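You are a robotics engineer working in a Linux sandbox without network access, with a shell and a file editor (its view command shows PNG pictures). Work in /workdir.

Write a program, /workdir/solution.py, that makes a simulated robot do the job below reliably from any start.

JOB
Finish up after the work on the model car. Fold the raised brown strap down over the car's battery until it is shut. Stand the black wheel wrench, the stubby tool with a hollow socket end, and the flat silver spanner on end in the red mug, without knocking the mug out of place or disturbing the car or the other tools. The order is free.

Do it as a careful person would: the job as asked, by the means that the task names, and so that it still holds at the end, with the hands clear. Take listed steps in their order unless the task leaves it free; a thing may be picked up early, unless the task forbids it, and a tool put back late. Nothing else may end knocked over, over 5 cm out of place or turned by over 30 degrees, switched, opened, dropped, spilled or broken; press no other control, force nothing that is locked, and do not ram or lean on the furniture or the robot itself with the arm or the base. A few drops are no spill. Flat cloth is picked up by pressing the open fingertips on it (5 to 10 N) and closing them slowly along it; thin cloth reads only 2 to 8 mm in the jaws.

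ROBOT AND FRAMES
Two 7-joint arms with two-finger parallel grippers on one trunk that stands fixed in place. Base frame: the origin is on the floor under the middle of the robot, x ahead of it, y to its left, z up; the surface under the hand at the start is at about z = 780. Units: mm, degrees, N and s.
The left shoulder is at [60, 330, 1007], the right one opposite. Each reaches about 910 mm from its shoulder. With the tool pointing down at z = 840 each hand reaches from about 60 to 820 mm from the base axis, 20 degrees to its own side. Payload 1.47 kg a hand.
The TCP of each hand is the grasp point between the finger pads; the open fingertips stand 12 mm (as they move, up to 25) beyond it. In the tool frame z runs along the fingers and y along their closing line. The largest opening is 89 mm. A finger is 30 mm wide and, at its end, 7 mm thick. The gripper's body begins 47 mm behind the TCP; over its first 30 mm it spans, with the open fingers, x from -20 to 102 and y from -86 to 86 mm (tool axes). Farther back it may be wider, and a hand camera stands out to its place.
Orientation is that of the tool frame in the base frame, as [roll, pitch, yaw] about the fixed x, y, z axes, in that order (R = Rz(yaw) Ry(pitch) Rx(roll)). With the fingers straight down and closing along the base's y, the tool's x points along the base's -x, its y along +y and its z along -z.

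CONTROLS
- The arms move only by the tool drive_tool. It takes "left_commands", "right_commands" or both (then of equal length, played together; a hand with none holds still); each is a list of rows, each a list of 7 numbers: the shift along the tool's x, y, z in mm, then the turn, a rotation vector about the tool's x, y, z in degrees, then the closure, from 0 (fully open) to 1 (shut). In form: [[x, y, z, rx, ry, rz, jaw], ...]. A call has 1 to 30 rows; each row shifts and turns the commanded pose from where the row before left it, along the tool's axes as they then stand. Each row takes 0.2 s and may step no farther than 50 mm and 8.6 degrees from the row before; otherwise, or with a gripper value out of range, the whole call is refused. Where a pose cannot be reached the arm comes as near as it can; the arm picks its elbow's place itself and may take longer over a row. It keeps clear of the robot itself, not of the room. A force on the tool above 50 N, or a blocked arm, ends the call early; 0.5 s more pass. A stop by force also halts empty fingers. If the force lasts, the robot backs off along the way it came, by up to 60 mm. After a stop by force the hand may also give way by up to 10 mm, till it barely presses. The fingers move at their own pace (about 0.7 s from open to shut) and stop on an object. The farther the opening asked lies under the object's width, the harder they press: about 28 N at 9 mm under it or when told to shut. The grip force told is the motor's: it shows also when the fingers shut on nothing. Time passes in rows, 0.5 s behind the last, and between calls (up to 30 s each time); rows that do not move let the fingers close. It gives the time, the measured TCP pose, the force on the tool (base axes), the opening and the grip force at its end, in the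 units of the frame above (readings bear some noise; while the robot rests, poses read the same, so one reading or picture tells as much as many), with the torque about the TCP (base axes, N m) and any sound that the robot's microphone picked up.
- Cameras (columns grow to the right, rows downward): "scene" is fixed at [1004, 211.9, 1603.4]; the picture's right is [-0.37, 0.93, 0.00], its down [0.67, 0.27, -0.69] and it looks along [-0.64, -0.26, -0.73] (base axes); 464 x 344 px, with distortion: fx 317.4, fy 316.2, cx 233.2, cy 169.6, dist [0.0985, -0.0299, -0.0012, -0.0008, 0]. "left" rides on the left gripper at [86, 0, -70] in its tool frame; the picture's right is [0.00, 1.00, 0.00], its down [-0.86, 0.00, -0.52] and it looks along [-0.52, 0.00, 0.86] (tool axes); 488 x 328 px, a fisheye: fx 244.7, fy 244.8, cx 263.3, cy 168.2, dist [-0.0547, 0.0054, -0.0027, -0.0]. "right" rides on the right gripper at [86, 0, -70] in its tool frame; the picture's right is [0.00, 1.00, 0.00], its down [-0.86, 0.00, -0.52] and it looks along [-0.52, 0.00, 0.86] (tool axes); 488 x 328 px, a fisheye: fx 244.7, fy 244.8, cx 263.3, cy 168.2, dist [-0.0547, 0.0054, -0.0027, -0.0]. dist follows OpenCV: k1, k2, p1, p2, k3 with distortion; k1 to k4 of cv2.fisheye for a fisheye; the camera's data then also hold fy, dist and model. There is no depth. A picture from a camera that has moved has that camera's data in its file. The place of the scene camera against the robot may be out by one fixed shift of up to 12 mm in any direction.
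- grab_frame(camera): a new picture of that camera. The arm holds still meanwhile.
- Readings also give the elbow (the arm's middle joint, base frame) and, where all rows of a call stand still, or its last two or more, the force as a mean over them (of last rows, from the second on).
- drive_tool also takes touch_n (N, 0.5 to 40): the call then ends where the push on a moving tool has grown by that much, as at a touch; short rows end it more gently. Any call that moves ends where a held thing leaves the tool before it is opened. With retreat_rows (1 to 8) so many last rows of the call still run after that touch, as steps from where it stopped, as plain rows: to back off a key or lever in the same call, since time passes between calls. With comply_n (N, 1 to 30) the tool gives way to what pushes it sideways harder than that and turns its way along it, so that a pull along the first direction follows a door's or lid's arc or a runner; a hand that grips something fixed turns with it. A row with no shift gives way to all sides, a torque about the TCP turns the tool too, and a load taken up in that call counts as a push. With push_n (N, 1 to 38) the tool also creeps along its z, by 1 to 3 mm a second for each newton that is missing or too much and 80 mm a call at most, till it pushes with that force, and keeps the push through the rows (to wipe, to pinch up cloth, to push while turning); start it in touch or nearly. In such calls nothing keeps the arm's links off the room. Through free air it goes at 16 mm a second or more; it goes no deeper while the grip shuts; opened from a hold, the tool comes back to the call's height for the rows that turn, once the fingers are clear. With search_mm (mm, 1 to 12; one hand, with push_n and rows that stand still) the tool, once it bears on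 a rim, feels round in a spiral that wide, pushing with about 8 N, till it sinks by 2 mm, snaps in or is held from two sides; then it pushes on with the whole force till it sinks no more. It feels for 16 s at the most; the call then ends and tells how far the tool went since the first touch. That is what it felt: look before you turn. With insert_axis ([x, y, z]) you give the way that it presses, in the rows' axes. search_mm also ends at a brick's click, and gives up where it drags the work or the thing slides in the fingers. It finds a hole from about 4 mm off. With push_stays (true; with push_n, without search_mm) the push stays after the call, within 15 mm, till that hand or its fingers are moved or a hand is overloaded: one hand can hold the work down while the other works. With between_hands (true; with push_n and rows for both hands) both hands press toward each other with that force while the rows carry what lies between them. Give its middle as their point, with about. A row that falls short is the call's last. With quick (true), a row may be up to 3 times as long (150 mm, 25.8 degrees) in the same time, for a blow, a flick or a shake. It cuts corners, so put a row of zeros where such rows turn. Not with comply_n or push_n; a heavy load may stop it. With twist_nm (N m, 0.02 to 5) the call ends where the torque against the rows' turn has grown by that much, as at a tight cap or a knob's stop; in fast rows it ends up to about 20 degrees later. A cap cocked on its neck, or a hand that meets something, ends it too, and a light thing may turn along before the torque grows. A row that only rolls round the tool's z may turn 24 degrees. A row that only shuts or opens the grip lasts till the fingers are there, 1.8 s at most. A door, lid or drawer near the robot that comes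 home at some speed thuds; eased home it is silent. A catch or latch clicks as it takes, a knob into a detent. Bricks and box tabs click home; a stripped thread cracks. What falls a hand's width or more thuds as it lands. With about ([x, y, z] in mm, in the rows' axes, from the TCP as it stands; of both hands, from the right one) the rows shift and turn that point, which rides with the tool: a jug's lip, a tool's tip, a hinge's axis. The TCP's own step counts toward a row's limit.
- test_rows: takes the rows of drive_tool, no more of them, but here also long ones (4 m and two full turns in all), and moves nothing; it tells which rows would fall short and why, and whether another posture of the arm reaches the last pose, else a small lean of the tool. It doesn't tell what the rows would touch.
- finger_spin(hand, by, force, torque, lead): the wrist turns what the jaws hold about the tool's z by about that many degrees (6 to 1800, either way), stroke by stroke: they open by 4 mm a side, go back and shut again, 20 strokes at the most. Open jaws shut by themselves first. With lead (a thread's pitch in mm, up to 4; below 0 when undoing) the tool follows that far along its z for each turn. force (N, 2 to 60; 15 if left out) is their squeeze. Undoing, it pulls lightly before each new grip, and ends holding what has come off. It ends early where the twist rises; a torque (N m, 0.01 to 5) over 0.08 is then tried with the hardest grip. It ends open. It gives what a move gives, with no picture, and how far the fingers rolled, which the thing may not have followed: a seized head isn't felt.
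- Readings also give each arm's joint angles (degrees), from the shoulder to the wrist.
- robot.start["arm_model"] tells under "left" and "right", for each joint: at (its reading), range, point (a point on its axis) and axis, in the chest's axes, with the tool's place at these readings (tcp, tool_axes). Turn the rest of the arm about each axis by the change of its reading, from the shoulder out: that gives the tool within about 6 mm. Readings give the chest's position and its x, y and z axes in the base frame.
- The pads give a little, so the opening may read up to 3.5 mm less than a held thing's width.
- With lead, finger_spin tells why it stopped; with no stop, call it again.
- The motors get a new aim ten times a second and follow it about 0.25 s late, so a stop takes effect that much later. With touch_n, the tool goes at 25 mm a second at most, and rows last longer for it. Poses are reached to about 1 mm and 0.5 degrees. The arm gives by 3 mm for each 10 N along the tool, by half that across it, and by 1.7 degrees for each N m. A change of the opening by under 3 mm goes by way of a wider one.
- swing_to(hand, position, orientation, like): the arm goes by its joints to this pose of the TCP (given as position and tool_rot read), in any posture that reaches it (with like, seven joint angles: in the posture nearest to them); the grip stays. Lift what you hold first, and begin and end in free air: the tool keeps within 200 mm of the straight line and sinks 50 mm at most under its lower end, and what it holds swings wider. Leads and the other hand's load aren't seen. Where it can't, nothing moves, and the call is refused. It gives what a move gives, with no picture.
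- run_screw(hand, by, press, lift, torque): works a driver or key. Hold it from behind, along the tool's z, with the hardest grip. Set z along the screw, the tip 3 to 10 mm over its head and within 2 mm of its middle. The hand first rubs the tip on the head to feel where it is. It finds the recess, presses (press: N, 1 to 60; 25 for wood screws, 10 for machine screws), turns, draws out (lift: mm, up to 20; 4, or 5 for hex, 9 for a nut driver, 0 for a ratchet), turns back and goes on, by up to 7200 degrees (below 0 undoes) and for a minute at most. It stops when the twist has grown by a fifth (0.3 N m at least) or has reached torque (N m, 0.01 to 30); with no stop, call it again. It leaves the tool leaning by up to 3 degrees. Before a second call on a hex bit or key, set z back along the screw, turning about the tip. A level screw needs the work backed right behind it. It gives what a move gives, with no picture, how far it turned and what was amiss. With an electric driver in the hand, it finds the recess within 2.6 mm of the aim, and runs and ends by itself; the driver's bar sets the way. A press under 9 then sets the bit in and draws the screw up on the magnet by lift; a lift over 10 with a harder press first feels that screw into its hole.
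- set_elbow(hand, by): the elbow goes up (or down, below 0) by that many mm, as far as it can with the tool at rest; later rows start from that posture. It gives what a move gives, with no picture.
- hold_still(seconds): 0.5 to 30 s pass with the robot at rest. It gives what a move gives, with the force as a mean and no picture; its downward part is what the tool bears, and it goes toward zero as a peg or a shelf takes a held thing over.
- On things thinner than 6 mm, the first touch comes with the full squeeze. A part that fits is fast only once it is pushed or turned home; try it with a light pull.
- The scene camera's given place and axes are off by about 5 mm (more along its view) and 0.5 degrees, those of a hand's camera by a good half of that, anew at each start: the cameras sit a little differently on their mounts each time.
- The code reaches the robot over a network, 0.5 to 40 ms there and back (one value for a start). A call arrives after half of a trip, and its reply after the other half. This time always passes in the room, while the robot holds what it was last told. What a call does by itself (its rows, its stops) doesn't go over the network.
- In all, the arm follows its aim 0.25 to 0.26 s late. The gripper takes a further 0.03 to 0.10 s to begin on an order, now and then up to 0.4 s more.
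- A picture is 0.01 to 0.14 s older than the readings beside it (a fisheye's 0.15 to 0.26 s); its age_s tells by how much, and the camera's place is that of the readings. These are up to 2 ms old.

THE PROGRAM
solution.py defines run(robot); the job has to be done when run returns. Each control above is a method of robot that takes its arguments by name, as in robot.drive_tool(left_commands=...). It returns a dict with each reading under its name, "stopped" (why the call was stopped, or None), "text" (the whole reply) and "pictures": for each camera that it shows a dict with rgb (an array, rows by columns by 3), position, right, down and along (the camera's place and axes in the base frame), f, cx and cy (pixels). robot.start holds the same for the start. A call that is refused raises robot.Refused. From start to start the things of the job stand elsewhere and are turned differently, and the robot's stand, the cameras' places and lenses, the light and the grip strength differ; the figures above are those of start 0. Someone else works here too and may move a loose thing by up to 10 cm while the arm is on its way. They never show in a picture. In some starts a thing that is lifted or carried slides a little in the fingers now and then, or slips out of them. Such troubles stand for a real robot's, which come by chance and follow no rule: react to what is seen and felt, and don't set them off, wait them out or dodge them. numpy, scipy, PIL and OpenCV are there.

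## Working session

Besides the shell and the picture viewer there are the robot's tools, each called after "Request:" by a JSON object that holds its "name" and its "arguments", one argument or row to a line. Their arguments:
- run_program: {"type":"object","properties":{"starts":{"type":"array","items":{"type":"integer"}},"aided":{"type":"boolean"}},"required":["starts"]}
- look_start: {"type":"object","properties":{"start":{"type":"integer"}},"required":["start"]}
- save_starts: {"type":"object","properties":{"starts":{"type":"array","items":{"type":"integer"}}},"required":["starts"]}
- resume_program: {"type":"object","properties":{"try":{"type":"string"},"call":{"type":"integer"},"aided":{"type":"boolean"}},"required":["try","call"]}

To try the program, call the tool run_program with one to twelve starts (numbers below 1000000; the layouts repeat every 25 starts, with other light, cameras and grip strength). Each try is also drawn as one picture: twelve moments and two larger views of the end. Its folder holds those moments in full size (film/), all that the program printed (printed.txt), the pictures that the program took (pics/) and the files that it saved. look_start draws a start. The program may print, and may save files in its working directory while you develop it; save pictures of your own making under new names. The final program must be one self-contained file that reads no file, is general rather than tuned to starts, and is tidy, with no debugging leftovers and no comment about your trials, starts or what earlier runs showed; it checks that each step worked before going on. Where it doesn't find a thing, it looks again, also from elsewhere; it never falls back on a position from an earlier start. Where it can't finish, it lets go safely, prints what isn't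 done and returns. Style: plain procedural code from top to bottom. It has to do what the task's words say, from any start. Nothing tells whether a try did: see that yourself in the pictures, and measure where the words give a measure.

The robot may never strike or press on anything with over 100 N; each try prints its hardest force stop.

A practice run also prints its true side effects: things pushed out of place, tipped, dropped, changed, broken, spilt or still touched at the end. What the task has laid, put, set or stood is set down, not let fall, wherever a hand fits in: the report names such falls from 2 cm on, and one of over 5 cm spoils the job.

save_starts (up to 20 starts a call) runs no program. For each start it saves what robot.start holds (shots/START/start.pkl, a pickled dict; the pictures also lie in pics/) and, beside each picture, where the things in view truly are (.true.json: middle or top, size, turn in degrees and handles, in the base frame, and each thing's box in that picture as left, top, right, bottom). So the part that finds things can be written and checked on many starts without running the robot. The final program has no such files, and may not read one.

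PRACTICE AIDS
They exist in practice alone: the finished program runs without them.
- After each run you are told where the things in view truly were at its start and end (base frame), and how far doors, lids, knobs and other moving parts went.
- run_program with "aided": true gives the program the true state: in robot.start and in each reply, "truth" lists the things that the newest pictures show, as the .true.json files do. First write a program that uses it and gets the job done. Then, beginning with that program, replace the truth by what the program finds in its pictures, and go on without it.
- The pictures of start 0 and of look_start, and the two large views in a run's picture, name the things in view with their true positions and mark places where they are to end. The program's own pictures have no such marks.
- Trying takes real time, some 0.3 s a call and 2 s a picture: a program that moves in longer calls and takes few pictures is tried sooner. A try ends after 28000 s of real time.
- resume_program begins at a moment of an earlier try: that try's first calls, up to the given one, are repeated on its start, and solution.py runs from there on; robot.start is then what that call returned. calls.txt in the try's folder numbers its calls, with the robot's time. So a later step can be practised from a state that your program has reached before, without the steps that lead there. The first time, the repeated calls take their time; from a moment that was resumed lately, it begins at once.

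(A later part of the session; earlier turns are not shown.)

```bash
        job["heard"] += str(job["reading"].get("heard", ""))
        stopped, part = job["reading"]["stopped"], poses[first:first + 31]
        arrived = note_aim(job, hand, between([part], 12)[0] if stopped else part[-1:])
        if job["held"][hand] and opening_of(job, hand) < 3:
            raise Setback(f"the {job['held'][hand]['name']} slipped out of the fingers")
        if stopped and touch and "as much as was asked" in stopped:
            return True
        if stopped or not arrived:
            raise Setback(stopped or f"the {hand} arm fell short of its way")
    return False


def set_fingers(job, hand, opening):
    job["closure"][hand] = 1 - opening / FULL_OPENING
    job["reading"] = job["robot"].drive_tool(**{hand + "_commands": [[0] * 6 + [job["closure"][hand]]]})


def swing(job, hand, pose, joints=None):
    """Bring an empty hand up to a safe height and over to a pose, the other hand out of its way."""
    other = HANDS[hand == "left"]
    if pose is not PARK[hand] and np.linalg.norm(pose_of(job, other)[:3] - PARK[other][:3]) > 20:
        swing(job, other, PARK[other])
    now = pose_of(job, hand)
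    if now[2] < TRAVEL_HEIGHT - 15:
        drive(job, hand, [raised(now, TRAVEL_HEIGHT - now[2])])
    if joints is None:
        joints = rate_ways(job, hand, [[pose, pose]], hand_boxes(FULL_OPENING), obstacles(job, hand))[1][0]
    orientation = Rotation.from_matrix(tool_axes(pose[3], pose[4])).as_euler("xyz", degrees=True)
    try:
        job["reading"] = job["robot"].swing_to(hand=hand, position=pose[:3].tolist(), orientation=orientation.tolist(),
                                               like=joints.tolist())
    except job["robot"].Refused as refusal:
        raise Setback(f"the {hand} arm cannot swing there: {refusal}")
    job["last hand"] = hand
    if not note_aim(job, hand, pose[None]):
        raise Setback(f"the {hand} arm did not arrive: {job['reading']['stopped']}")


def look(job, hand):
    picture = job["robot"].grab_frame(camera=hand)["pictures"][hand]
    return make_view(picture, *measured(job, hand), opening_of(job, hand), job["cast"][hand])


def look_over(job, place, height, yaws=(150, 210, 100, 260, 0)):
    """A picture of a place on the bench, from the hand that gets there best."""
    ways = [[pose_with(CAMERA, at_height(place, BENCH + height) + 0.1 * height * heading(yaw), yaw, 12.0)] * 2
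            for yaw in yaws]
    choices = []
    for hand in HANDS:
        if not job["held"][hand]:
            merits, joints = rate_ways(job, hand, ways, hand_boxes(FULL_OPENING), mug_and_car(job), (0,))
            turn = np.abs(joints - joints_of(job, hand)).max(1)
            choices += [(m - t / 300, hand, way[0], q) for m, t, way, q in zip(merits, turn, ways, joints)]
    worth, hand, pose, joints = max(choices, key=lambda choice: choice[0])
    if worth < -50:
        raise Setback("no hand can look at that place")
    swing(job, hand, pose, joints)
    return look(job, hand)


def mug_and_car(job):
    scene = job["scene"]
    return np.vstack([[[0, 0, 0, 1]]] + ([car_spheres(scene["car"], True)] if scene["car"] is not None else []))


def lookouts(job, near):
    """Pictures for a search: from over where the thing was last, then along the whole bench."""
    places = [] if near is None else [near[:2]]
    places += sorted([(400, -260), (400, 260), (330, 0), (480, -520), (480, 520), (560, 0), (250, -520), (250, 520)],
                     key=lambda place: 0 if near is None else np.hypot(*(near[:2] - place)))
    for place in places:
        try:
            yield place, look_over(job, place, 420.0)
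        except Setback as setback:
            print("Skipped a look:", setback)


# ---------------------------------------------------------------- keeping track of things

def note_mug(job, view, area):
    """Look for the mug in an area of a picture; gives how far it has moved, or None if it is not seen."""
    scene = job["scene"]
    place, rating = find_mug(view, area)
    if rating < SEEN["mug"]:
        return None
    moved = np.inf if scene["mug"] is None else np.linalg.norm(place - scene["mug"])
    if moved > 15:
        scene["handle free"] = np.zeros(len(HANDLE_WAYS), bool)
    scene["mug"] = place
    scene["handle free"] |= handle_free(view, place)
    return moved


def note_standing(job, views, name):
    """Note how a tool stands in the mug; gives whether it is seen there."""
    scene = job["scene"]
    ends, rating = fit_standing(views, name, scene["mug"])
    if rating >= SEEN_STANDING[name]:
        scene["standing"][name] = ends - at_height(scene["mug"], 0.0)
    return rating >= SEEN_STANDING[name]


def note_tool(job, view, name, area):
    """Look for a lying tool in an area of a picture; gives how far it has moved, or None if it is not seen."""
    scene = job["scene"]
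    place, rating = find_tool(view, name, area, scene["car"])
    if rating < SEEN[name]:
        return None
    before, scene["lying"][name] = scene["lying"].get(name), place
    return np.inf if before is None else np.linalg.norm(lying_ends(name, place) - lying_ends(name, before), axis=1).max()


def note_held(job, hand, view):
    """Measure the tool in the hand anew; gives how far its free end has shifted."""
    held = job["held"][hand]
    fit, rating = fit_held(view, held, np.arange(-9.0, 10.0, 3.0))
    if rating < held["rating"] - 0.12:
        fit, rating = max((fit, rating), fit_held(view, held, np.arange(-21.0, 61.0, 3.0)), key=lambda item: item[1])
    if rating < SEEN_HELD[held["name"]]:
        raise Setback(f"the {held['name']} is not seen in the fingers")
    shift = np.linalg.norm(held_line(held, fit)[0] - held_line(held, held["fit"])[0])
    held.update(fit=fit, rating=rating)
    return shift


def survey(job, views):
    """First places of the car, the mug and the tools, from the pictures of the start."""
    scene = job["scene"]
    car, rating = find_car(views)
    scene["car"] = car if rating >= SEEN["car"] else None
    place, rating = max((find_mug(view, BENCH_AREA) for view in views), key=lambda item: item[1])
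    if rating >= SEEN["mug"]:
        scene["mug"] = place
        scene["handle free"] = np.any([handle_free(view, place) for view in views], 0)
    for name in LENGTH:
        place, rating = max((find_tool(view, name, BENCH_AREA, scene["car"]) for view in views), key=lambda item: item[1])
        if rating >= SEEN[name]:
            scene["lying"][name] = place


def search_mug(job):
    for place, view in lookouts(job, job["scene"]["mug"]):
        if note_mug(job, view, area_round(place, 300)) is not None:
            return view
    raise Setback("the mug was not found")


def search_tool(job, name, near):
    """Look for a tool on the bench; on the way, keep the mug's place up to date."""
    job["scene"]["lying"].pop(name, None)
    for place, view in lookouts(job, near):
        note_mug(job, view, area_round(place, 250))
        if note_tool(job, view, name, area_round(place, 300)) is not None:
            return True
    return False


# ---------------------------------------------------------------- the strap

def inspect_strap(job):
    """Look at the strap from two sides and refine the car's place; gives the strap's angle."""
    scene, views = job["scene"], []
    if scene["car"] is None:
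        car, rating = find_car([look_over(job, (520, y), 430.0, (165, 195)) for y in (-150, 200)])
        if rating < SEEN["car"]:
            raise Setback("the car was not found")
        scene["car"] = car
    car = scene["car"]
    ways = []
    for back, height, pitch in ((160, 280, -8.0), (200, 260, -18.0), (250, 240, -28.0), (300, 240, -32.0)):
        cameras = on_car(car, HINGE + [[-back - 60, 60, height], [-back, -20, height], [-back, 140, height]])
        ways.append([pose_with(CAMERA, camera, car[2] + 180, pitch) for camera in cameras])
    choices = []
    for hand in HANDS:
        merits, joints = rate_ways(job, hand, ways, hand_boxes(FULL_OPENING), car_spheres(car, True), (-25, 0, 25))
        choices += [(merits[k] - 0.3 * k - 0.5 * (hand != job["last hand"]), hand, ways[k], joints[k])
                    for k in np.flatnonzero(merits > 0)]
    if not choices:
        raise Setback("no hand can look at the strap")
    _, hand, way, joints = max(choices, key=lambda choice: choice[0])
    set_fingers(job, hand, FULL_OPENING)
    swing(job, hand, way[0], joints)
    for pose in way[1:]:
        drive(job, hand, [pose])
        views.append(look(job, hand))
    drive(job, hand, way[:1])
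    car, rating = fit_car(views + job["first views"], car)
    car, angle, strap_rating = fit_strap(views, car)
    if rating < SEEN["car"] or strap_rating < SEEN["strap"]:
        scene["car"] = None
        raise Setback("the strap is not seen where the car should have it")
    scene["car"] = car
    return angle


def fold_strap(job, angle, force):
    """Lay the strap down with the shut fingertips and press it home; gives whether it was felt to shut."""
    for plan in plan_strap(job, angle)[:4]:
        hand, way = plan["hand"], plan["way"]
        swing(job, hand, way[0], plan["joints"])
        if can_follow(job, hand, way[1:]):
            break
    else:
        raise Setback("no arm can follow the strap")
    set_fingers(job, hand, 0.0)
    job["heard"] = ""
    drive(job, hand, way[1:2])
    blocked = drive(job, hand, way[2:-1], mm=5.0, touch=6.0)
    pressed = not blocked and drive(job, hand, [raised(way[-1], -9)], mm=1.0, touch=force)
    now = pose_of(job, hand)
    drive(job, hand, [raised(now, 40), np.r_[now[:2] + way[0, :2] - way[1, :2], way[0, 2:]]])
    if blocked:
        raise Setback("the fingers met something on the strap's way down")
    return "click" in job["heard"] or (pressed and now[2] < way[-1, 2] + 2)


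def shut_strap(job):
    felt_shut, force = False, 8.0
    for _ in range(5):
        try:
            angle = inspect_strap(job)
            if felt_shut and angle < 8:
                return True
            felt_shut, force = fold_strap(job, angle, force), min(force + 3, 14.0)
        except Setback as setback:
            print("Strap:", setback)
    return False


# ---------------------------------------------------------------- taking a tool

def choose_grip(job, name, clutter):
    for plan in plan_grips(job, name, clutter):
        if plan_stand(job, plan["hand"], plan["held"]):
            return plan
    raise Setback(f"no way to grip the {name} is free")


def approach_tool(job, name):
    """Bring a hand over the tool, leaning along it, until what it sees from there agrees with its plan."""
    scene = job["scene"]
    if name not in scene["lying"] and not search_tool(job, name, job["last seen"].get(name)):
        raise Setback(f"the {name} was not found")
    plan = choose_grip(job, name, np.zeros((0, 4)))
    for _ in range(5):
        hand, place = plan["hand"], scene["lying"][name]
        job["last seen"][name] = place
        set_fingers(job, hand, FULL_OPENING)
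        swing(job, hand, raised(grip_pose(plan["held"], place), LOOK_LIFT), plan["joints"])
        view = look(job, hand)
        moved = note_tool(job, view, name, area_round(place, 140))
        if moved is None:
            del scene["lying"][name]
            raise Setback(f"the {name} is no longer where it was")
        note_mug(job, view, area_round(scene["mug"], 120))
        pose = grip_pose(plan["held"], scene["lying"][name])
        plan["merit"], better = -100, choose_grip(job, name, find_clutter(view, name, scene["lying"][name]))
        same = better["hand"] == hand and better["held"]["end"] == plan["held"]["end"]
        plan = better
        if same and moved < 30:
            pose = grip_pose(plan["held"], scene["lying"][name])
            if can_follow(job, hand, [raised(pose, 60), pose, raised(pose, 150)]):
                return plan
            job["setbacks"].append((name, hand, plan["held"]["end"]))
            plan = choose_grip(job, name, find_clutter(view, name, scene["lying"][name]))
    raise Setback(f"no arm gets at the {name}")


def take_tool(job, name):
    """Grip the lying tool near one end and lift it; gives the hand that holds it."""
    scene, plan = job["scene"], approach_tool(job, name)
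    hand, held = plan["hand"], plan["held"]
    set_fingers(job, hand, plan["opening"])
    for height, touch in ((70, None), (32, 4.0)):
        if drive(job, hand, [raised(grip_pose(held, scene["lying"][name]), height)], touch=touch):
            raise Setback(f"the hand met something over the {name}")
        moved = note_tool(job, look(job, hand), name, area_round(scene["lying"][name], 110))
        if moved is None or moved > 12:
            raise Setback(f"the {name} has moved")
    pose = grip_pose(held, scene["lying"][name])
    if drive(job, hand, [raised(pose, 5)], mm=4.0, touch=3.0):
        raise Setback(f"the fingers met something beside the {name}")
    if not drive(job, hand, [raised(pose, -10)], mm=0.8, touch=3.0):
        raise Setback("the fingertips did not find the bench")
    drive(job, hand, [raised(pose_of(job, hand), TIP_LIFT + fingertip(GRIP_WIDTH[name]) - fingertip(plan["opening"]))])
    set_fingers(job, hand, 0.0)
    fit, rating = fit_held(look(job, hand), held, [0.0])
    if (abs(opening_of(job, hand) - GRIP_WIDTH[name]) > 5 or rating < SEEN_HELD[name]
            or abs(fit[0] - held["fit"][0]) > (6 if name == "wrench" else 10)):
        set_fingers(job, hand, plan["opening"])
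        raise Setback(f"the {name} does not sit in the fingers as it should")
    held.update(fit=fit, rating=rating, taken_at=pose_of(job, hand))
    job["held"][hand] = held
    del scene["lying"][name]
    drive(job, hand, [raised(held["taken_at"], 30)], mm=10.0)
    drive(job, hand, [raised(held["taken_at"], 150)], mm=25.0)
    return hand


# ---------------------------------------------------------------- standing a tool in the mug

def carry(job, hand, goal):
    for way in plan_carry(job, hand, job["held"][hand], goal):
        if can_follow(job, hand, way):
            drive(job, hand, way, mm=30.0, degrees=8.0)
            return True
    return False


def bring_to_mug(job, hand):
    """Carry the tool to where the camera sees into the mug, until the plan suits what it sees; gives the yaw."""
    scene, held = job["scene"], job["held"][hand]
    yaws = [yaw for yaw, _ in plan_stand(job, hand, held)]
    for _ in range(5):
        yaw = next((yaw for yaw in yaws[:6] if carry(job, hand, mug_look_pose(scene, held, yaw))), None)
        if yaw is None:
            raise Setback(f"there is no way to stand the {held['name']} in the mug as it is held")
        view = look(job, hand)
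        note_held(job, hand, view)
        moved = note_mug(job, view, area_round(scene["mug"], 150))
        if moved is None:
            drive(job, hand, [raised(pose_of(job, hand), 70) + [0, 0, 0, 0, 25]])
            if note_mug(job, look(job, hand), area_round(scene["mug"], 250)) is None:
                raise Setback("the mug is no longer where it was")
        elif moved < 25:
            for other in list(scene["standing"]):
                note_standing(job, [view], other)
        merits = dict(plan_stand(job, hand, held))
        yaws = list(merits)
        if moved is not None and moved < 25 and yaw in merits and merits[yaw] > merits[yaws[0]] - 1.0:
            return yaw
    raise Setback("the mug does not stay in one place")


def lower_into_mug(job, hand, yaw):
    """Lower the tool until its foot bears on the mug's floor; gives whether it is seen to stand within the mug."""
    scene, held = job["scene"], job["held"][hand]
    spot, lean, _ = best_spot(scene, held, yaw)

    def pose_at(height, leaning=0.0):
        return upright_pose(held, at_height(scene["mug"] + spot, height), yaw, leaning)

    def all_in_place():
        view = look(job, hand)
        shift, (place, rating) = note_held(job, hand, view), fit_mug(view, scene["mug"])
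        if rating < SEEN["mug"] or np.linalg.norm(place - scene["mug"]) > 10:
            return False
        scene["mug"] = place
        return shift < 25

    if not can_follow(job, hand, [pose_at(entry_height(scene)), pose_at(MUG_FLOOR, lean)]):
        return False
    drive(job, hand, [pose_at(entry_height(scene) + 10)])
    note_held(job, hand, look(job, hand))
    drive(job, hand, [pose_at(entry_height(scene))])
    if drive(job, hand, [pose_at(MUG_RIM + 5)], mm=4.0, touch=3.0) or not all_in_place():
        return False
    spot, lean, worth = best_spot(scene, held, yaw)
    if worth < -50 or drive(job, hand, [pose_at(MUG_RIM + 5), pose_at(MUG_FLOOR + 35)], mm=4.0, touch=3.0):
        return False
    if not all_in_place():
        return False
    way = [pose_at(MUG_FLOOR + 35 - 27 * share, lean * share) for share in (0.0, 0.33, 0.67, 1.0)]
    touched = drive(job, hand, way, mm=3.0, degrees=1.5, touch=3.0)
    touched = touched or drive(job, hand, [pose_at(MUG_FLOOR - 12, lean)], mm=0.8, touch=2.5)
    if not touched or not all_in_place():
        return False
    tcp, axes = measured(job, hand)
    foot = tcp + axes @ held_line(held, held["fit"])[0]
    return foot[2] < MUG_FLOOR + 12 and np.linalg.norm(foot[:2] - scene["mug"]) < MUG_INSIDE


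def lift_tool(job, hand):
    """Raise the held tool straight up until it is clear of the mug."""
    tcp, axes = job["aim"][hand]
    held = job["held"][hand]
    rise = entry_height(job["scene"]) + 10 - (tcp + axes @ held_line(held, held["fit"])[0])[2]
    if rise > 0:
        drive(job, hand, [raised(pose_of(job, hand), rise)], mm=12.0)


def let_go(job, hand):
    job["held"][hand] = None
    set_fingers(job, hand, RELEASE_OPENING)
    clear = backed_off(pose_of(job, hand))
    drive(job, hand, [clear], mm=8.0)
    drive(job, hand, [raised(clear, max(TRAVEL_HEIGHT - clear[2], 0))])


def lay_back(job, hand):
    """Lay the held tool down where it was taken."""
    held = job["held"][hand]
    pose = np.r_[held["taken_at"][:4], held["fit"][2]]
    lift_tool(job, hand)
    if not carry(job, hand, raised(pose, 150)):
        raise Setback(f"there is no way to lay the {held['name']} back")
    drive(job, hand, [raised(pose, 45)])
    drive(job, hand, [raised(pose, -8)], mm=2.0, touch=3.0)
    job["held"][hand] = None
    set_fingers(job, hand, RELEASE_OPENING)


def recover(job):
    """After a setback: lay down what is still held, and bring the hands up."""
    for hand in HANDS:
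        try:
            if job["held"][hand] and opening_of(job, hand) >= 3:
                lay_back(job, hand)
        except Setback as setback:
            print("Laying back:", setback)
        if job["held"][hand] and opening_of(job, hand) < 3:
            job["last seen"][job["held"][hand]["name"]] = pose_of(job, hand)
            job["held"][hand] = None
        try:
            now = pose_of(job, hand)
            if now[2] < TRAVEL_HEIGHT - 15:
                drive(job, hand, [raised(now, 40)], mm=10.0)
                drive(job, hand, [raised(now, max(TRAVEL_HEIGHT - now[2], 40))])
        except Setback as setback:
            print("Raising the hand:", setback)


def stands_in_mug(job, name):
    """Look into the mug from above for a tool."""
    view = search_mug(job)
    job["scene"]["standing"].pop(name, None)
    return note_standing(job, [view], name)


def choose_far_side(job):
    """The side of the mug that the spanner's hand is least likely to come from: there the wrench goes."""
    scene = job["scene"]
    hand = HANDS[int(scene["lying"].get("spanner", [0, 1])[1] < -100)]
    merits = np.maximum(stand_merits(job, hand, nominal_hold("spanner", -1, TILTS[0])), 0)
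    merits = sum(np.roll(merits, shift) for shift in range(-2, 3))
    scene["far side"] = -heading(STAND_YAWS[np.argmax(merits)])[:2]


def stand_tool(job, name):
    for attempt in range(8):
        try:
            if job["scene"]["mug"] is None:
                search_mug(job)
            if attempt and name not in job["scene"]["lying"] and stands_in_mug(job, name):
                return True
            choose_far_side(job)
            hand = take_tool(job, name)
            for _ in range(4):
                if lower_into_mug(job, hand, bring_to_mug(job, hand)):
                    break
                print(f"The {name} did not go into the mug as planned; looking again.")
                lift_tool(job, hand)
            else:
                raise Setback(f"the {name} does not go into the mug")
            let_go(job, hand)
            if stands_in_mug(job, name):
                return True
            raise Setback(f"the {name} is not seen standing in the mug")
        except Setback as setback:
            print(f"{name.capitalize()}:", setback)
            recover(job)
    return False


# ---------------------------------------------------------------- the job

def run(robot):
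    job = {"robot": robot, "reading": robot.start, "models": {hand: arm_model(robot.start, hand) for hand in HANDS},
           "closure": dict.fromkeys(HANDS, 0.0), "held": dict.fromkeys(HANDS), "heard": "", "last hand": "right",
           "last seen": {}, "setbacks": [],
           "scene": {"car": None, "mug": None, "handle free": None, "far side": None, "lying": {}, "standing": {}}}
    job["aim"] = {hand: measured(job, hand) for hand in HANDS}
    views = [make_view(robot.start["pictures"][hand], *measured(job, hand), opening_of(job, hand)) for hand in HANDS]
    job["cast"] = {hand: view["cast"] for hand, view in zip(HANDS, views)}
    job["first views"] = views
    survey(job, views)

    done = {"shutting the strap": shut_strap(job)}
    for name in ("wrench", "spanner"):
        done[f"standing the {name} in the mug"] = stand_tool(job, name)

    for hand in HANDS:
        swing(job, hand, PARK[hand])
    missing = [step for step, worked in done.items() if not worked]
    print("Not done: " + "; ".join(missing) + "." if missing else "The strap is shut and both tools stand in the mug.")
E
cat > dev/t5.py <<'E'
from off import *
import sys
for s in range(int(sys.argv[1]),25,2):
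    d,V,th=start_views(s); t0=time.time()
    job={'reading':d,'models':{h:arm_model(d,h) for h in HANDS},'held':dict.fromkeys(HANDS),'last hand':'right','setbacks':[],
      'scene':{"car": None, "mug": None, "handle free": None, "far side": None, "lying": {}, "standing": {}}}
    survey(job,list(V.values())); sc=job['scene']; t1=time.time()
    o=f'{s:2d} '
    for n,tn in(('wrench','wheel wrench'),('spanner','spanner')):
        o+=f'{n[0]} '+(f"{np.linalg.norm(sc['lying'][n][:2]-th[tn]['centre'][:2]):.0f},{wrap(sc['lying'][n][2]-th[tn]['yaw']):.0f} " if n in sc['lying'] else 'NONE ')
    hw=HANDLE_WAYS[~sc['handle free']]
    o+=f"m {np.linalg.norm(sc['mug']-mug_axis(th['mug'])):.0f} h{len(hw)}:{np.abs(wrap(hw-th['mug']['yaw'])).min() if len(hw) else 999:.0f} "
    r=dict(d); job['reading']=r
    for h in HANDS:
        q=postures(job['models'][h],PARK[h][None],np.zeros(1))[0]; r[h+'_joint angles']=q; r[h+'_position']=PARK[h][:3]; r[h+'_tool_rot']=Rotation.from_matrix(tool_axes(*PARK[h][3:])).as_euler('xyz',degrees=True)
    pl=plan_strap(job,60.); o+=f"| strap {len(pl)} "+(f"{pl[0]['hand'][0]} {pl[0]['way'][0][3]:.0f} {pl[0]['way'][0][4]:.0f} {pl[0]['merit']:.1f}" if pl else '')
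    choose_far_side(job)
    for n in LENGTH:
        pl=plan_grips(job,n,np.zeros((0,4))); o+=f' | {n[0]} {len(pl)} {len({(p["hand"],p["held"]["end"]) for p in pl})}'
        if pl:
            p=pl[0]; st=plan_stand(job,p['hand'],p['held']); o+=f" {p['hand'][0]}{p['held']['end']:+d} {p['held']['fit'][2]:.0f} {p['merit']:.1f} st {len(st)}"
            if st:
                sp=best_spot(sc,p['held'],st[0][0]); o+=f' {st[0][0]:.0f} {st[0][1]:.1f} {sp[0]}'
                sc['standing'][n]=np.array([[*sp[0],789],[*sp[0],913.]]); del sc['lying'][n]
    print(o,'%.0fs %.0fs'%(t1-t0,time.time()-t1),flush=True)
E
cd dev; export OMP_NUM_THREADS=1 OPENBLAS_NUM_THREADS=1; (python3 t5.py 0 > /tmp/o0 2>&1 & python3 t5.py 1 > /tmp/o1 2>&1; wait); sort -n /tmp/o0 /tmp/o1 | cut -c1-200
```

```text
 0 w 4,0 s 4,1 m 4 h13:2 | strap 8 r 180 -55 3.2 | w 7 3 l-1 45 5.6 st 18 0 9.6 [-16.   0.] | s 12 3 l-1 45 5.6 st 11 15 10.9 [14.  4.] 9s 9s
 1 w 3,-0 s 3,0 m 7 h8:4 | strap 6 r 180 -55 3.2 | w 8 2 r-1 45 5.4 st 14 30 9.5 [-14.  -8.] | s 12 4 r-1 37 5.2 st 16 0 10.9 [16.  0.] 9s 9s
 2 w 3,1 s 2,0 m 1 h2:3 | strap 8 r 180 -55 3.2 | w 8 2 l+1 45 5.2 st 17 30 9.7 [-14.  -8.] | s 12 3 r-1 45 5.4 st 12 345 10.9 [16. -4.] 10s 8s
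 3 w 2,-0 s 4,1 m 4 h2:5 | strap 7 r 181 -55 3.1 | w 7 2 r-1 45 5.4 st 19 90 9.4 [  0. -16.] | s 11 3 l-1 45 5.6 st 11 45 10.9 [12. 12.] 8s 9s
 4 w 3,0 s 4,0 m 3 h2:1 | strap 3 l 192 -45 2.6 | w 6 3 r-1 45 5.5 st 17 30 9.4 [-14.  -8.] | s 9 3 l-1 45 5.5 st 9 30 10.9 [14.  8.] 8s 7s
 5 w 3,1 s 5,-2 m 3 h3:1 | strap 8 r 180 -55 3.1 | w 1 1 l+1 29 4.2 st 14 240 8.8 [ 8. 14.] | s 10 3 r-1 45 5.6 st 11 300 10.7 [ 10. -16.] 9s 7s
 6 w 1,0 s 1,1 m 2 h2:1 | strap 4 l 180 -55 2.7 | w 11 3 l-1 45 5.4 st 8 60 9.5 [ -8. -14.] | s 9 3 r-1 45 5.6 st 16 90 10.9 [ 0. 16.] 9s 8s
 7 w 3,-0 s 1,1 m 4 h2:0 | strap 4 r 192 -35 2.8 | w 2 2 l+1 29 4.3 st 17 30 8.8 [-14.  -8.] | s 10 3 r+1 45 5.4 st 9 345 10.8 [16. -4.] 9s 7s
 8 w 1,-0 s 4,-2 m 1 h3:2 | strap 4 l 181 -55 2.7 | w 3 1 r-1 37 5.0 st 17 90 8.9 [  0. -16.] | s 11 3 l-1 45 5.5 st 9 45 10.9 [12. 12.] 8s 6s
 9 w 4,1 s 2,-0 m 4 h2:0 | strap 6 r 181 -55 3.2 | w 8 2 r-1 45 5.4 st 15 270 9.4 [ 0. 16.] | s 6 2 r-1 45 5.6 st 11 285 10.8 [  4. -14.] 8s 7s
10 w 2,1 s 417,-86 m 3 h2:3 | strap 8 r 180 -55 3.1 | w 4 1 r+1 45 5.2 st 17 90 9.7 [  0. -16.] | s 4 1 l-1 45 5.6 st 10 45 10.9 [12. 12.] 8s 7s
11 w 2,-0 s 6,-0 m 2 h2:1 | strap 8 r 180 -55 3.2 | w 10 3 r-1 45 5.5 st 17 300 9.1 [-8. 14.] | s 4 1 l+1 45 5.4 st 13 255 10.8 [ -4. -16.] 7s 7s
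12 w 5,1 s 3,-1 m 2 h2:0 | strap 7 r 181 -55 3.1 | w 8 2 l+1 45 5.4 st 12 30 9.7 [-14.  -8.] | s 12 3 r-1 45 5.6 st 16 0 10.9 [16.  0.] 8s 7s
13 w 5,-0 s 7,1 m 6 h2:2 | strap 6 r 181 -55 3.2 | w 0 0 | s 10 3 r-1 45 5.4 st 16 75 9.9 [ -8. -22.] 8s 7s
14 w 4,-0 s 3,0 m 2 h2:2 | strap 7 r 180 -55 3.1 | w 6 2 l-1 45 5.6 st 20 30 9.6 [-14.  -8.] | s 12 3 l-1 45 5.6 st 12 30 11.0 [14.  8.] 6s 7s
15 w 9,0 s 6,2 m 5 h2:3 | strap 8 r 178 -55 3.2 | w 6 2 l+1 37 5.1 st 14 210 9.3 [14.  8.] | s 13 4 r-1 45 5.5 st 11 150 10.7 [-16.  10.] 7s 4s
16 w 4,-1 s 3,0 m 2 h2:4 | strap 8 r 180 -55 3.2 | w 7 2 l-1 45 5.6 st 12 30 9.5 [-14.  -8.] | s 6 4 r-1 45 5.5 st 16 0 10.9 [16.  0.] 6s 6s
17 w 7,-0 s 4,-0 m 6 h2:3 | strap 3 r 181 -45 3.0 | w 8 3 r-1 45 5.5 st 18 90 9.6 [  0. -16.] | s 10 3 r-1 45 5.6 st 12 105 10.9 [-4. 14.] 6s 5s
18 w 4,-1 s 2,-1 m 2 h2:4 | strap 8 r 180 -55 3.1 | w 5 2 r-1 45 5.4 st 15 60 9.5 [ -8. -14.] | s 12 3 l-1 45 5.6 st 10 30 10.9 [14.  8.] 6s 4s
19 w 6,-0 s 3,0 m 5 h3:5 | strap 3 l 192 -45 2.6 | w 12 3 l-1 45 5.4 st 14 60 9.5 [ -8. -14.] | s 10 3 l-1 45 5.5 st 11 60 10.9 [ 8. 14.] 6s 4s
20 w 2,0 s 6,0 m 6 h11:2 | strap 8 r 180 -55 3.2 | w 10 3 l-1 45 5.5 st 17 0 9.6 [-16.   0.] | s 8 2 r-1 45 5.6 st 15 0 10.9 [14.  0.] 5s 7s
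21 w 7,1 s 7,0 m 6 h3:5 | strap 8 r 181 -55 3.2 | w 10 3 r+1 45 5.3 st 18 150 9.4 [14. -8.] | s 8 3 r-1 45 5.6 st 12 120 10.9 [-8. 14.] 5s 5s
22 w 1,-1 s 5,0 m 3 h1:4 | strap 8 r 180 -55 3.2 | w 8 2 r-1 45 5.4 st 18 0 9.5 [-16.   0.] | s 9 3 l-1 45 5.5 st 9 30 10.9 [14.  8.] 7s 4s
23 w 5,-1 s 3,1 m 3 h2:1 | strap 6 r 180 -55 3.2 | w 8 2 l-1 45 5.6 st 16 0 9.6 [-16.   0.] | s 9 3 l-1 45 5.6 st 16 30 10.9 [14.  8.] 7s 5s
24 w 3,-0 s 5,0 m 4 h2:3 | strap 8 r 180 -55 3.2 | w 8 2 l-1 45 4.9 st 19 0 9.6 [-16.   0.] | s 3 1 l-1 37 5.3 st 10 15 10.9 [14.  4.] 9s 5s
```

```bash
cd /workdir; ls; wc -l src/*; cat src/a_head.py
```

```text
dev
pics
runs
shots
solution.py
src
start0
view
  151 src/a_head.py
  392 src/b_see.py
  321 src/c_plan.py
  549 src/d_act.py
 1413 total
"""Shut the model car's battery strap and stand the wheel wrench and the spanner in the red mug.

Units: mm, degrees, N. A hand pose is [x, y, z, yaw, pitch]: yaw is the way the hand's camera side
faces, pitch how far the fingers lean from straight down toward that side.
"""
import itertools

import cv2
import numpy as np
from scipy import fft
from scipy.spatial.transform import Rotation

UP = np.array([0.0, 0.0, 1.0])
HANDS = ("left", "right")
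SIDE = {"left": 1, "right": -1}
BENCH = 780.0
BENCH_AREA = (120.0, 760.0, -720.0, 720.0)
FULL_OPENING = 89.0
CAMERA = np.array([86.0, 0.0, -70.0])

MUG_RADIUS, MUG_INSIDE = 39.0, 35.0
MUG_FLOOR, MUG_RIM = BENCH + 7, BENCH + 95
HANDLE_WAYS = np.arange(0.0, 360.0, 10.0)
HANDLE_ARC = np.array([[52, 78], [65, 71], [72, 56], [66, 39], [52, 29]]) + [0, BENCH]

# The car's frame: origin under the near rear wheel's outer face, x across the car, y to its front.
AXLE_HEIGHT = BENCH + 100
WHEELBASE = 330.0
HINGE = np.array([103.0, 27.0, AXLE_HEIGHT])
STRAP_LENGTH = 140.0

# Half widths along each tool: the wrench from socket to handle, the spanner from ring to open jaw.
WRENCH_PROFILE = np.array([[-63, 12.7], [-36, 12.7], [-29, 7.5], [-22, 7.5], [-16, 12.7], [60, 12.7], [63, 10]])
SPANNER_PROFILE = np.array([[-66, 6.4], [-55, 6.0], [0, 6.0], [20, 6.5], [45, 7.6], [58, 9.8]])
LENGTH = {"wrench": 126.0, "spanner": 174.0}
AXIS_HEIGHT = {"wrench": 13.0, "spanner": 4.0}
GRIP_WIDTH = {"wrench": 26.0, "spanner": 13.0}
MOST_LEAN = {"wrench": 0.0, "spanner": 12.0}
# By the end that is left free and goes into the mug: how far from it the fingers grip, and its width.
REACH = {("wrench", -1): 110.0, ("wrench", 1): 112.0, ("spanner", -1): 129.0, ("spanner", 1): 136.0}
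FOOT_WIDTH = {("wrench", -1): 26.0, ("wrench", 1): 26.0, ("spanner", -1): 22.0, ("spanner", 1): 29.0}

TILTS = (45.0, 37.0, 53.0, 29.0)
STAND_YAWS = np.arange(0.0, 360.0, 15.0)
TIP_LIFT = 1.0
LOOK_LIFT = 240.0
RELEASE_OPENING = 40.0
PUSH_RADIUS = 105.0
TRAVEL_HEIGHT = BENCH + 270
PARK = {"left": np.array([300.0, 490.0, BENCH + 400, 150.0, 0.0]),
        "right": np.array([300.0, -490.0, BENCH + 400, 210.0, 0.0])}

# The least ratings at which a thing counts as seen.
SEEN = {"wrench": 0.48, "spanner": 0.36, "mug": 0.3, "car": 0.35, "strap": 0.3}
SEEN_HELD = {"wrench": 0.3, "spanner": 0.15}
SEEN_STANDING = {"wrench": 0.4, "spanner": 0.25}


class Setback(Exception):
    """A step did not work; the job goes on by looking again."""


# ---------------------------------------------------------------- geometry

def unit(v):
    return v / (np.linalg.norm(v, axis=-1, keepdims=True) + 1e-9)


def heading(degrees):
    a = np.radians(degrees)
    return np.stack([np.cos(a), np.sin(a), np.zeros_like(a)], -1)


def bearing(v):
    return np.degrees(np.arctan2(v[..., 1], v[..., 0]))


def wrap(degrees):
    return (degrees + 180.0) % 360.0 - 180.0


def at_height(xy, z):
    xy = np.asarray(xy, float)[..., :2]
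    return np.concatenate([xy, np.broadcast_to(z, xy.shape[:-1])[..., None]], -1)


def segment_distance(points, a, b):
    share = np.clip((points - a) @ (b - a) / ((b - a) @ (b - a) + 1e-9), 0, 1)
    return np.linalg.norm(points - a - share[..., None] * (b - a), axis=-1)


def tool_axes(yaw, pitch):
    """The tool's axes as the columns of a matrix, for one pose or many."""
    yaw, pitch = np.broadcast_arrays(np.asarray(yaw, float), np.radians(pitch))
    ahead, c, s = heading(yaw), np.cos(pitch)[..., None], np.sin(pitch)[..., None]
    x, z = c * ahead + s * UP, s * ahead - c * UP
    return np.stack([x, np.cross(z, x), z], -1)


def pose_with(point, place, yaw, pitch):
    """The hand pose that brings a point of the tool frame to a place."""
    return np.r_[place - tool_axes(yaw, pitch) @ point, yaw, pitch]


def raised(pose, by):
    return pose + np.array([0, 0, by, 0, 0])


def fingertip(opening):
    """How far the fingertips stand beyond the TCP; the fingers swing on 55 mm links."""
    return np.sqrt(55.0 ** 2 - (opening / 2 - 9) ** 2) - 30


def hand_boxes(opening):
    """The hand as boxes (low corner, high corner) in the tool frame, the fingers' ends first."""
    w, tip = opening / 2, fingertip(opening)
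    boxes = []
    for low, high in (([-15, w, tip - 12], [15, w + 7, tip]),
                      ([-15, w, tip - 45], [15, w + 14, tip - 12]),
                      ([-20, w, -95], [20, w + 42, tip - 42])):
        boxes += [(low, high), ([low[0], -high[1], low[2]], [high[0], -low[1], high[2]])]
    boxes += [([-38, -54, -160], [38, 54, -49]), ([-58, -17, -128], [-38, 17, -80]),
              ([38, -24, -95], [104, 24, -47])]
    return np.array(boxes, float)


def box_corners(boxes):
    return np.stack([np.where(pick, boxes[:, 1], boxes[:, 0]) for pick in itertools.product((0, 1), repeat=3)], 1)


def on_car(car, points):
    """Points of the car's frame in the base frame; car is [x, y, yaw], or an array of such."""
    car, points = np.asarray(car, float)[..., None, :], np.atleast_2d(points)
    return (at_height(car, 0.0) + points[..., :1] * heading(car[..., 2])
            + points[..., 1:2] * heading(car[..., 2] + 90) + points[..., 2:] * UP)


def climb(score, start, steps, levels=4):
    """Maximise a score, which rates many parameter rows at once, on ever finer grids."""
    best, steps = np.array(start, float), np.array(steps, float)
    grid = np.array(list(itertools.product(range(-2, 3), repeat=len(best))))
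    grid = grid[np.argsort(np.abs(grid).sum(1), kind="stable")]
    for _ in range(levels):
        for _ in range(3):
            rates = score(best + grid * steps)
            move = grid[np.argmax(rates)]
            best = best + move * steps
            if np.abs(move).max() < 2:
                break
        steps /= 2
    return best, float(rates.max())
```

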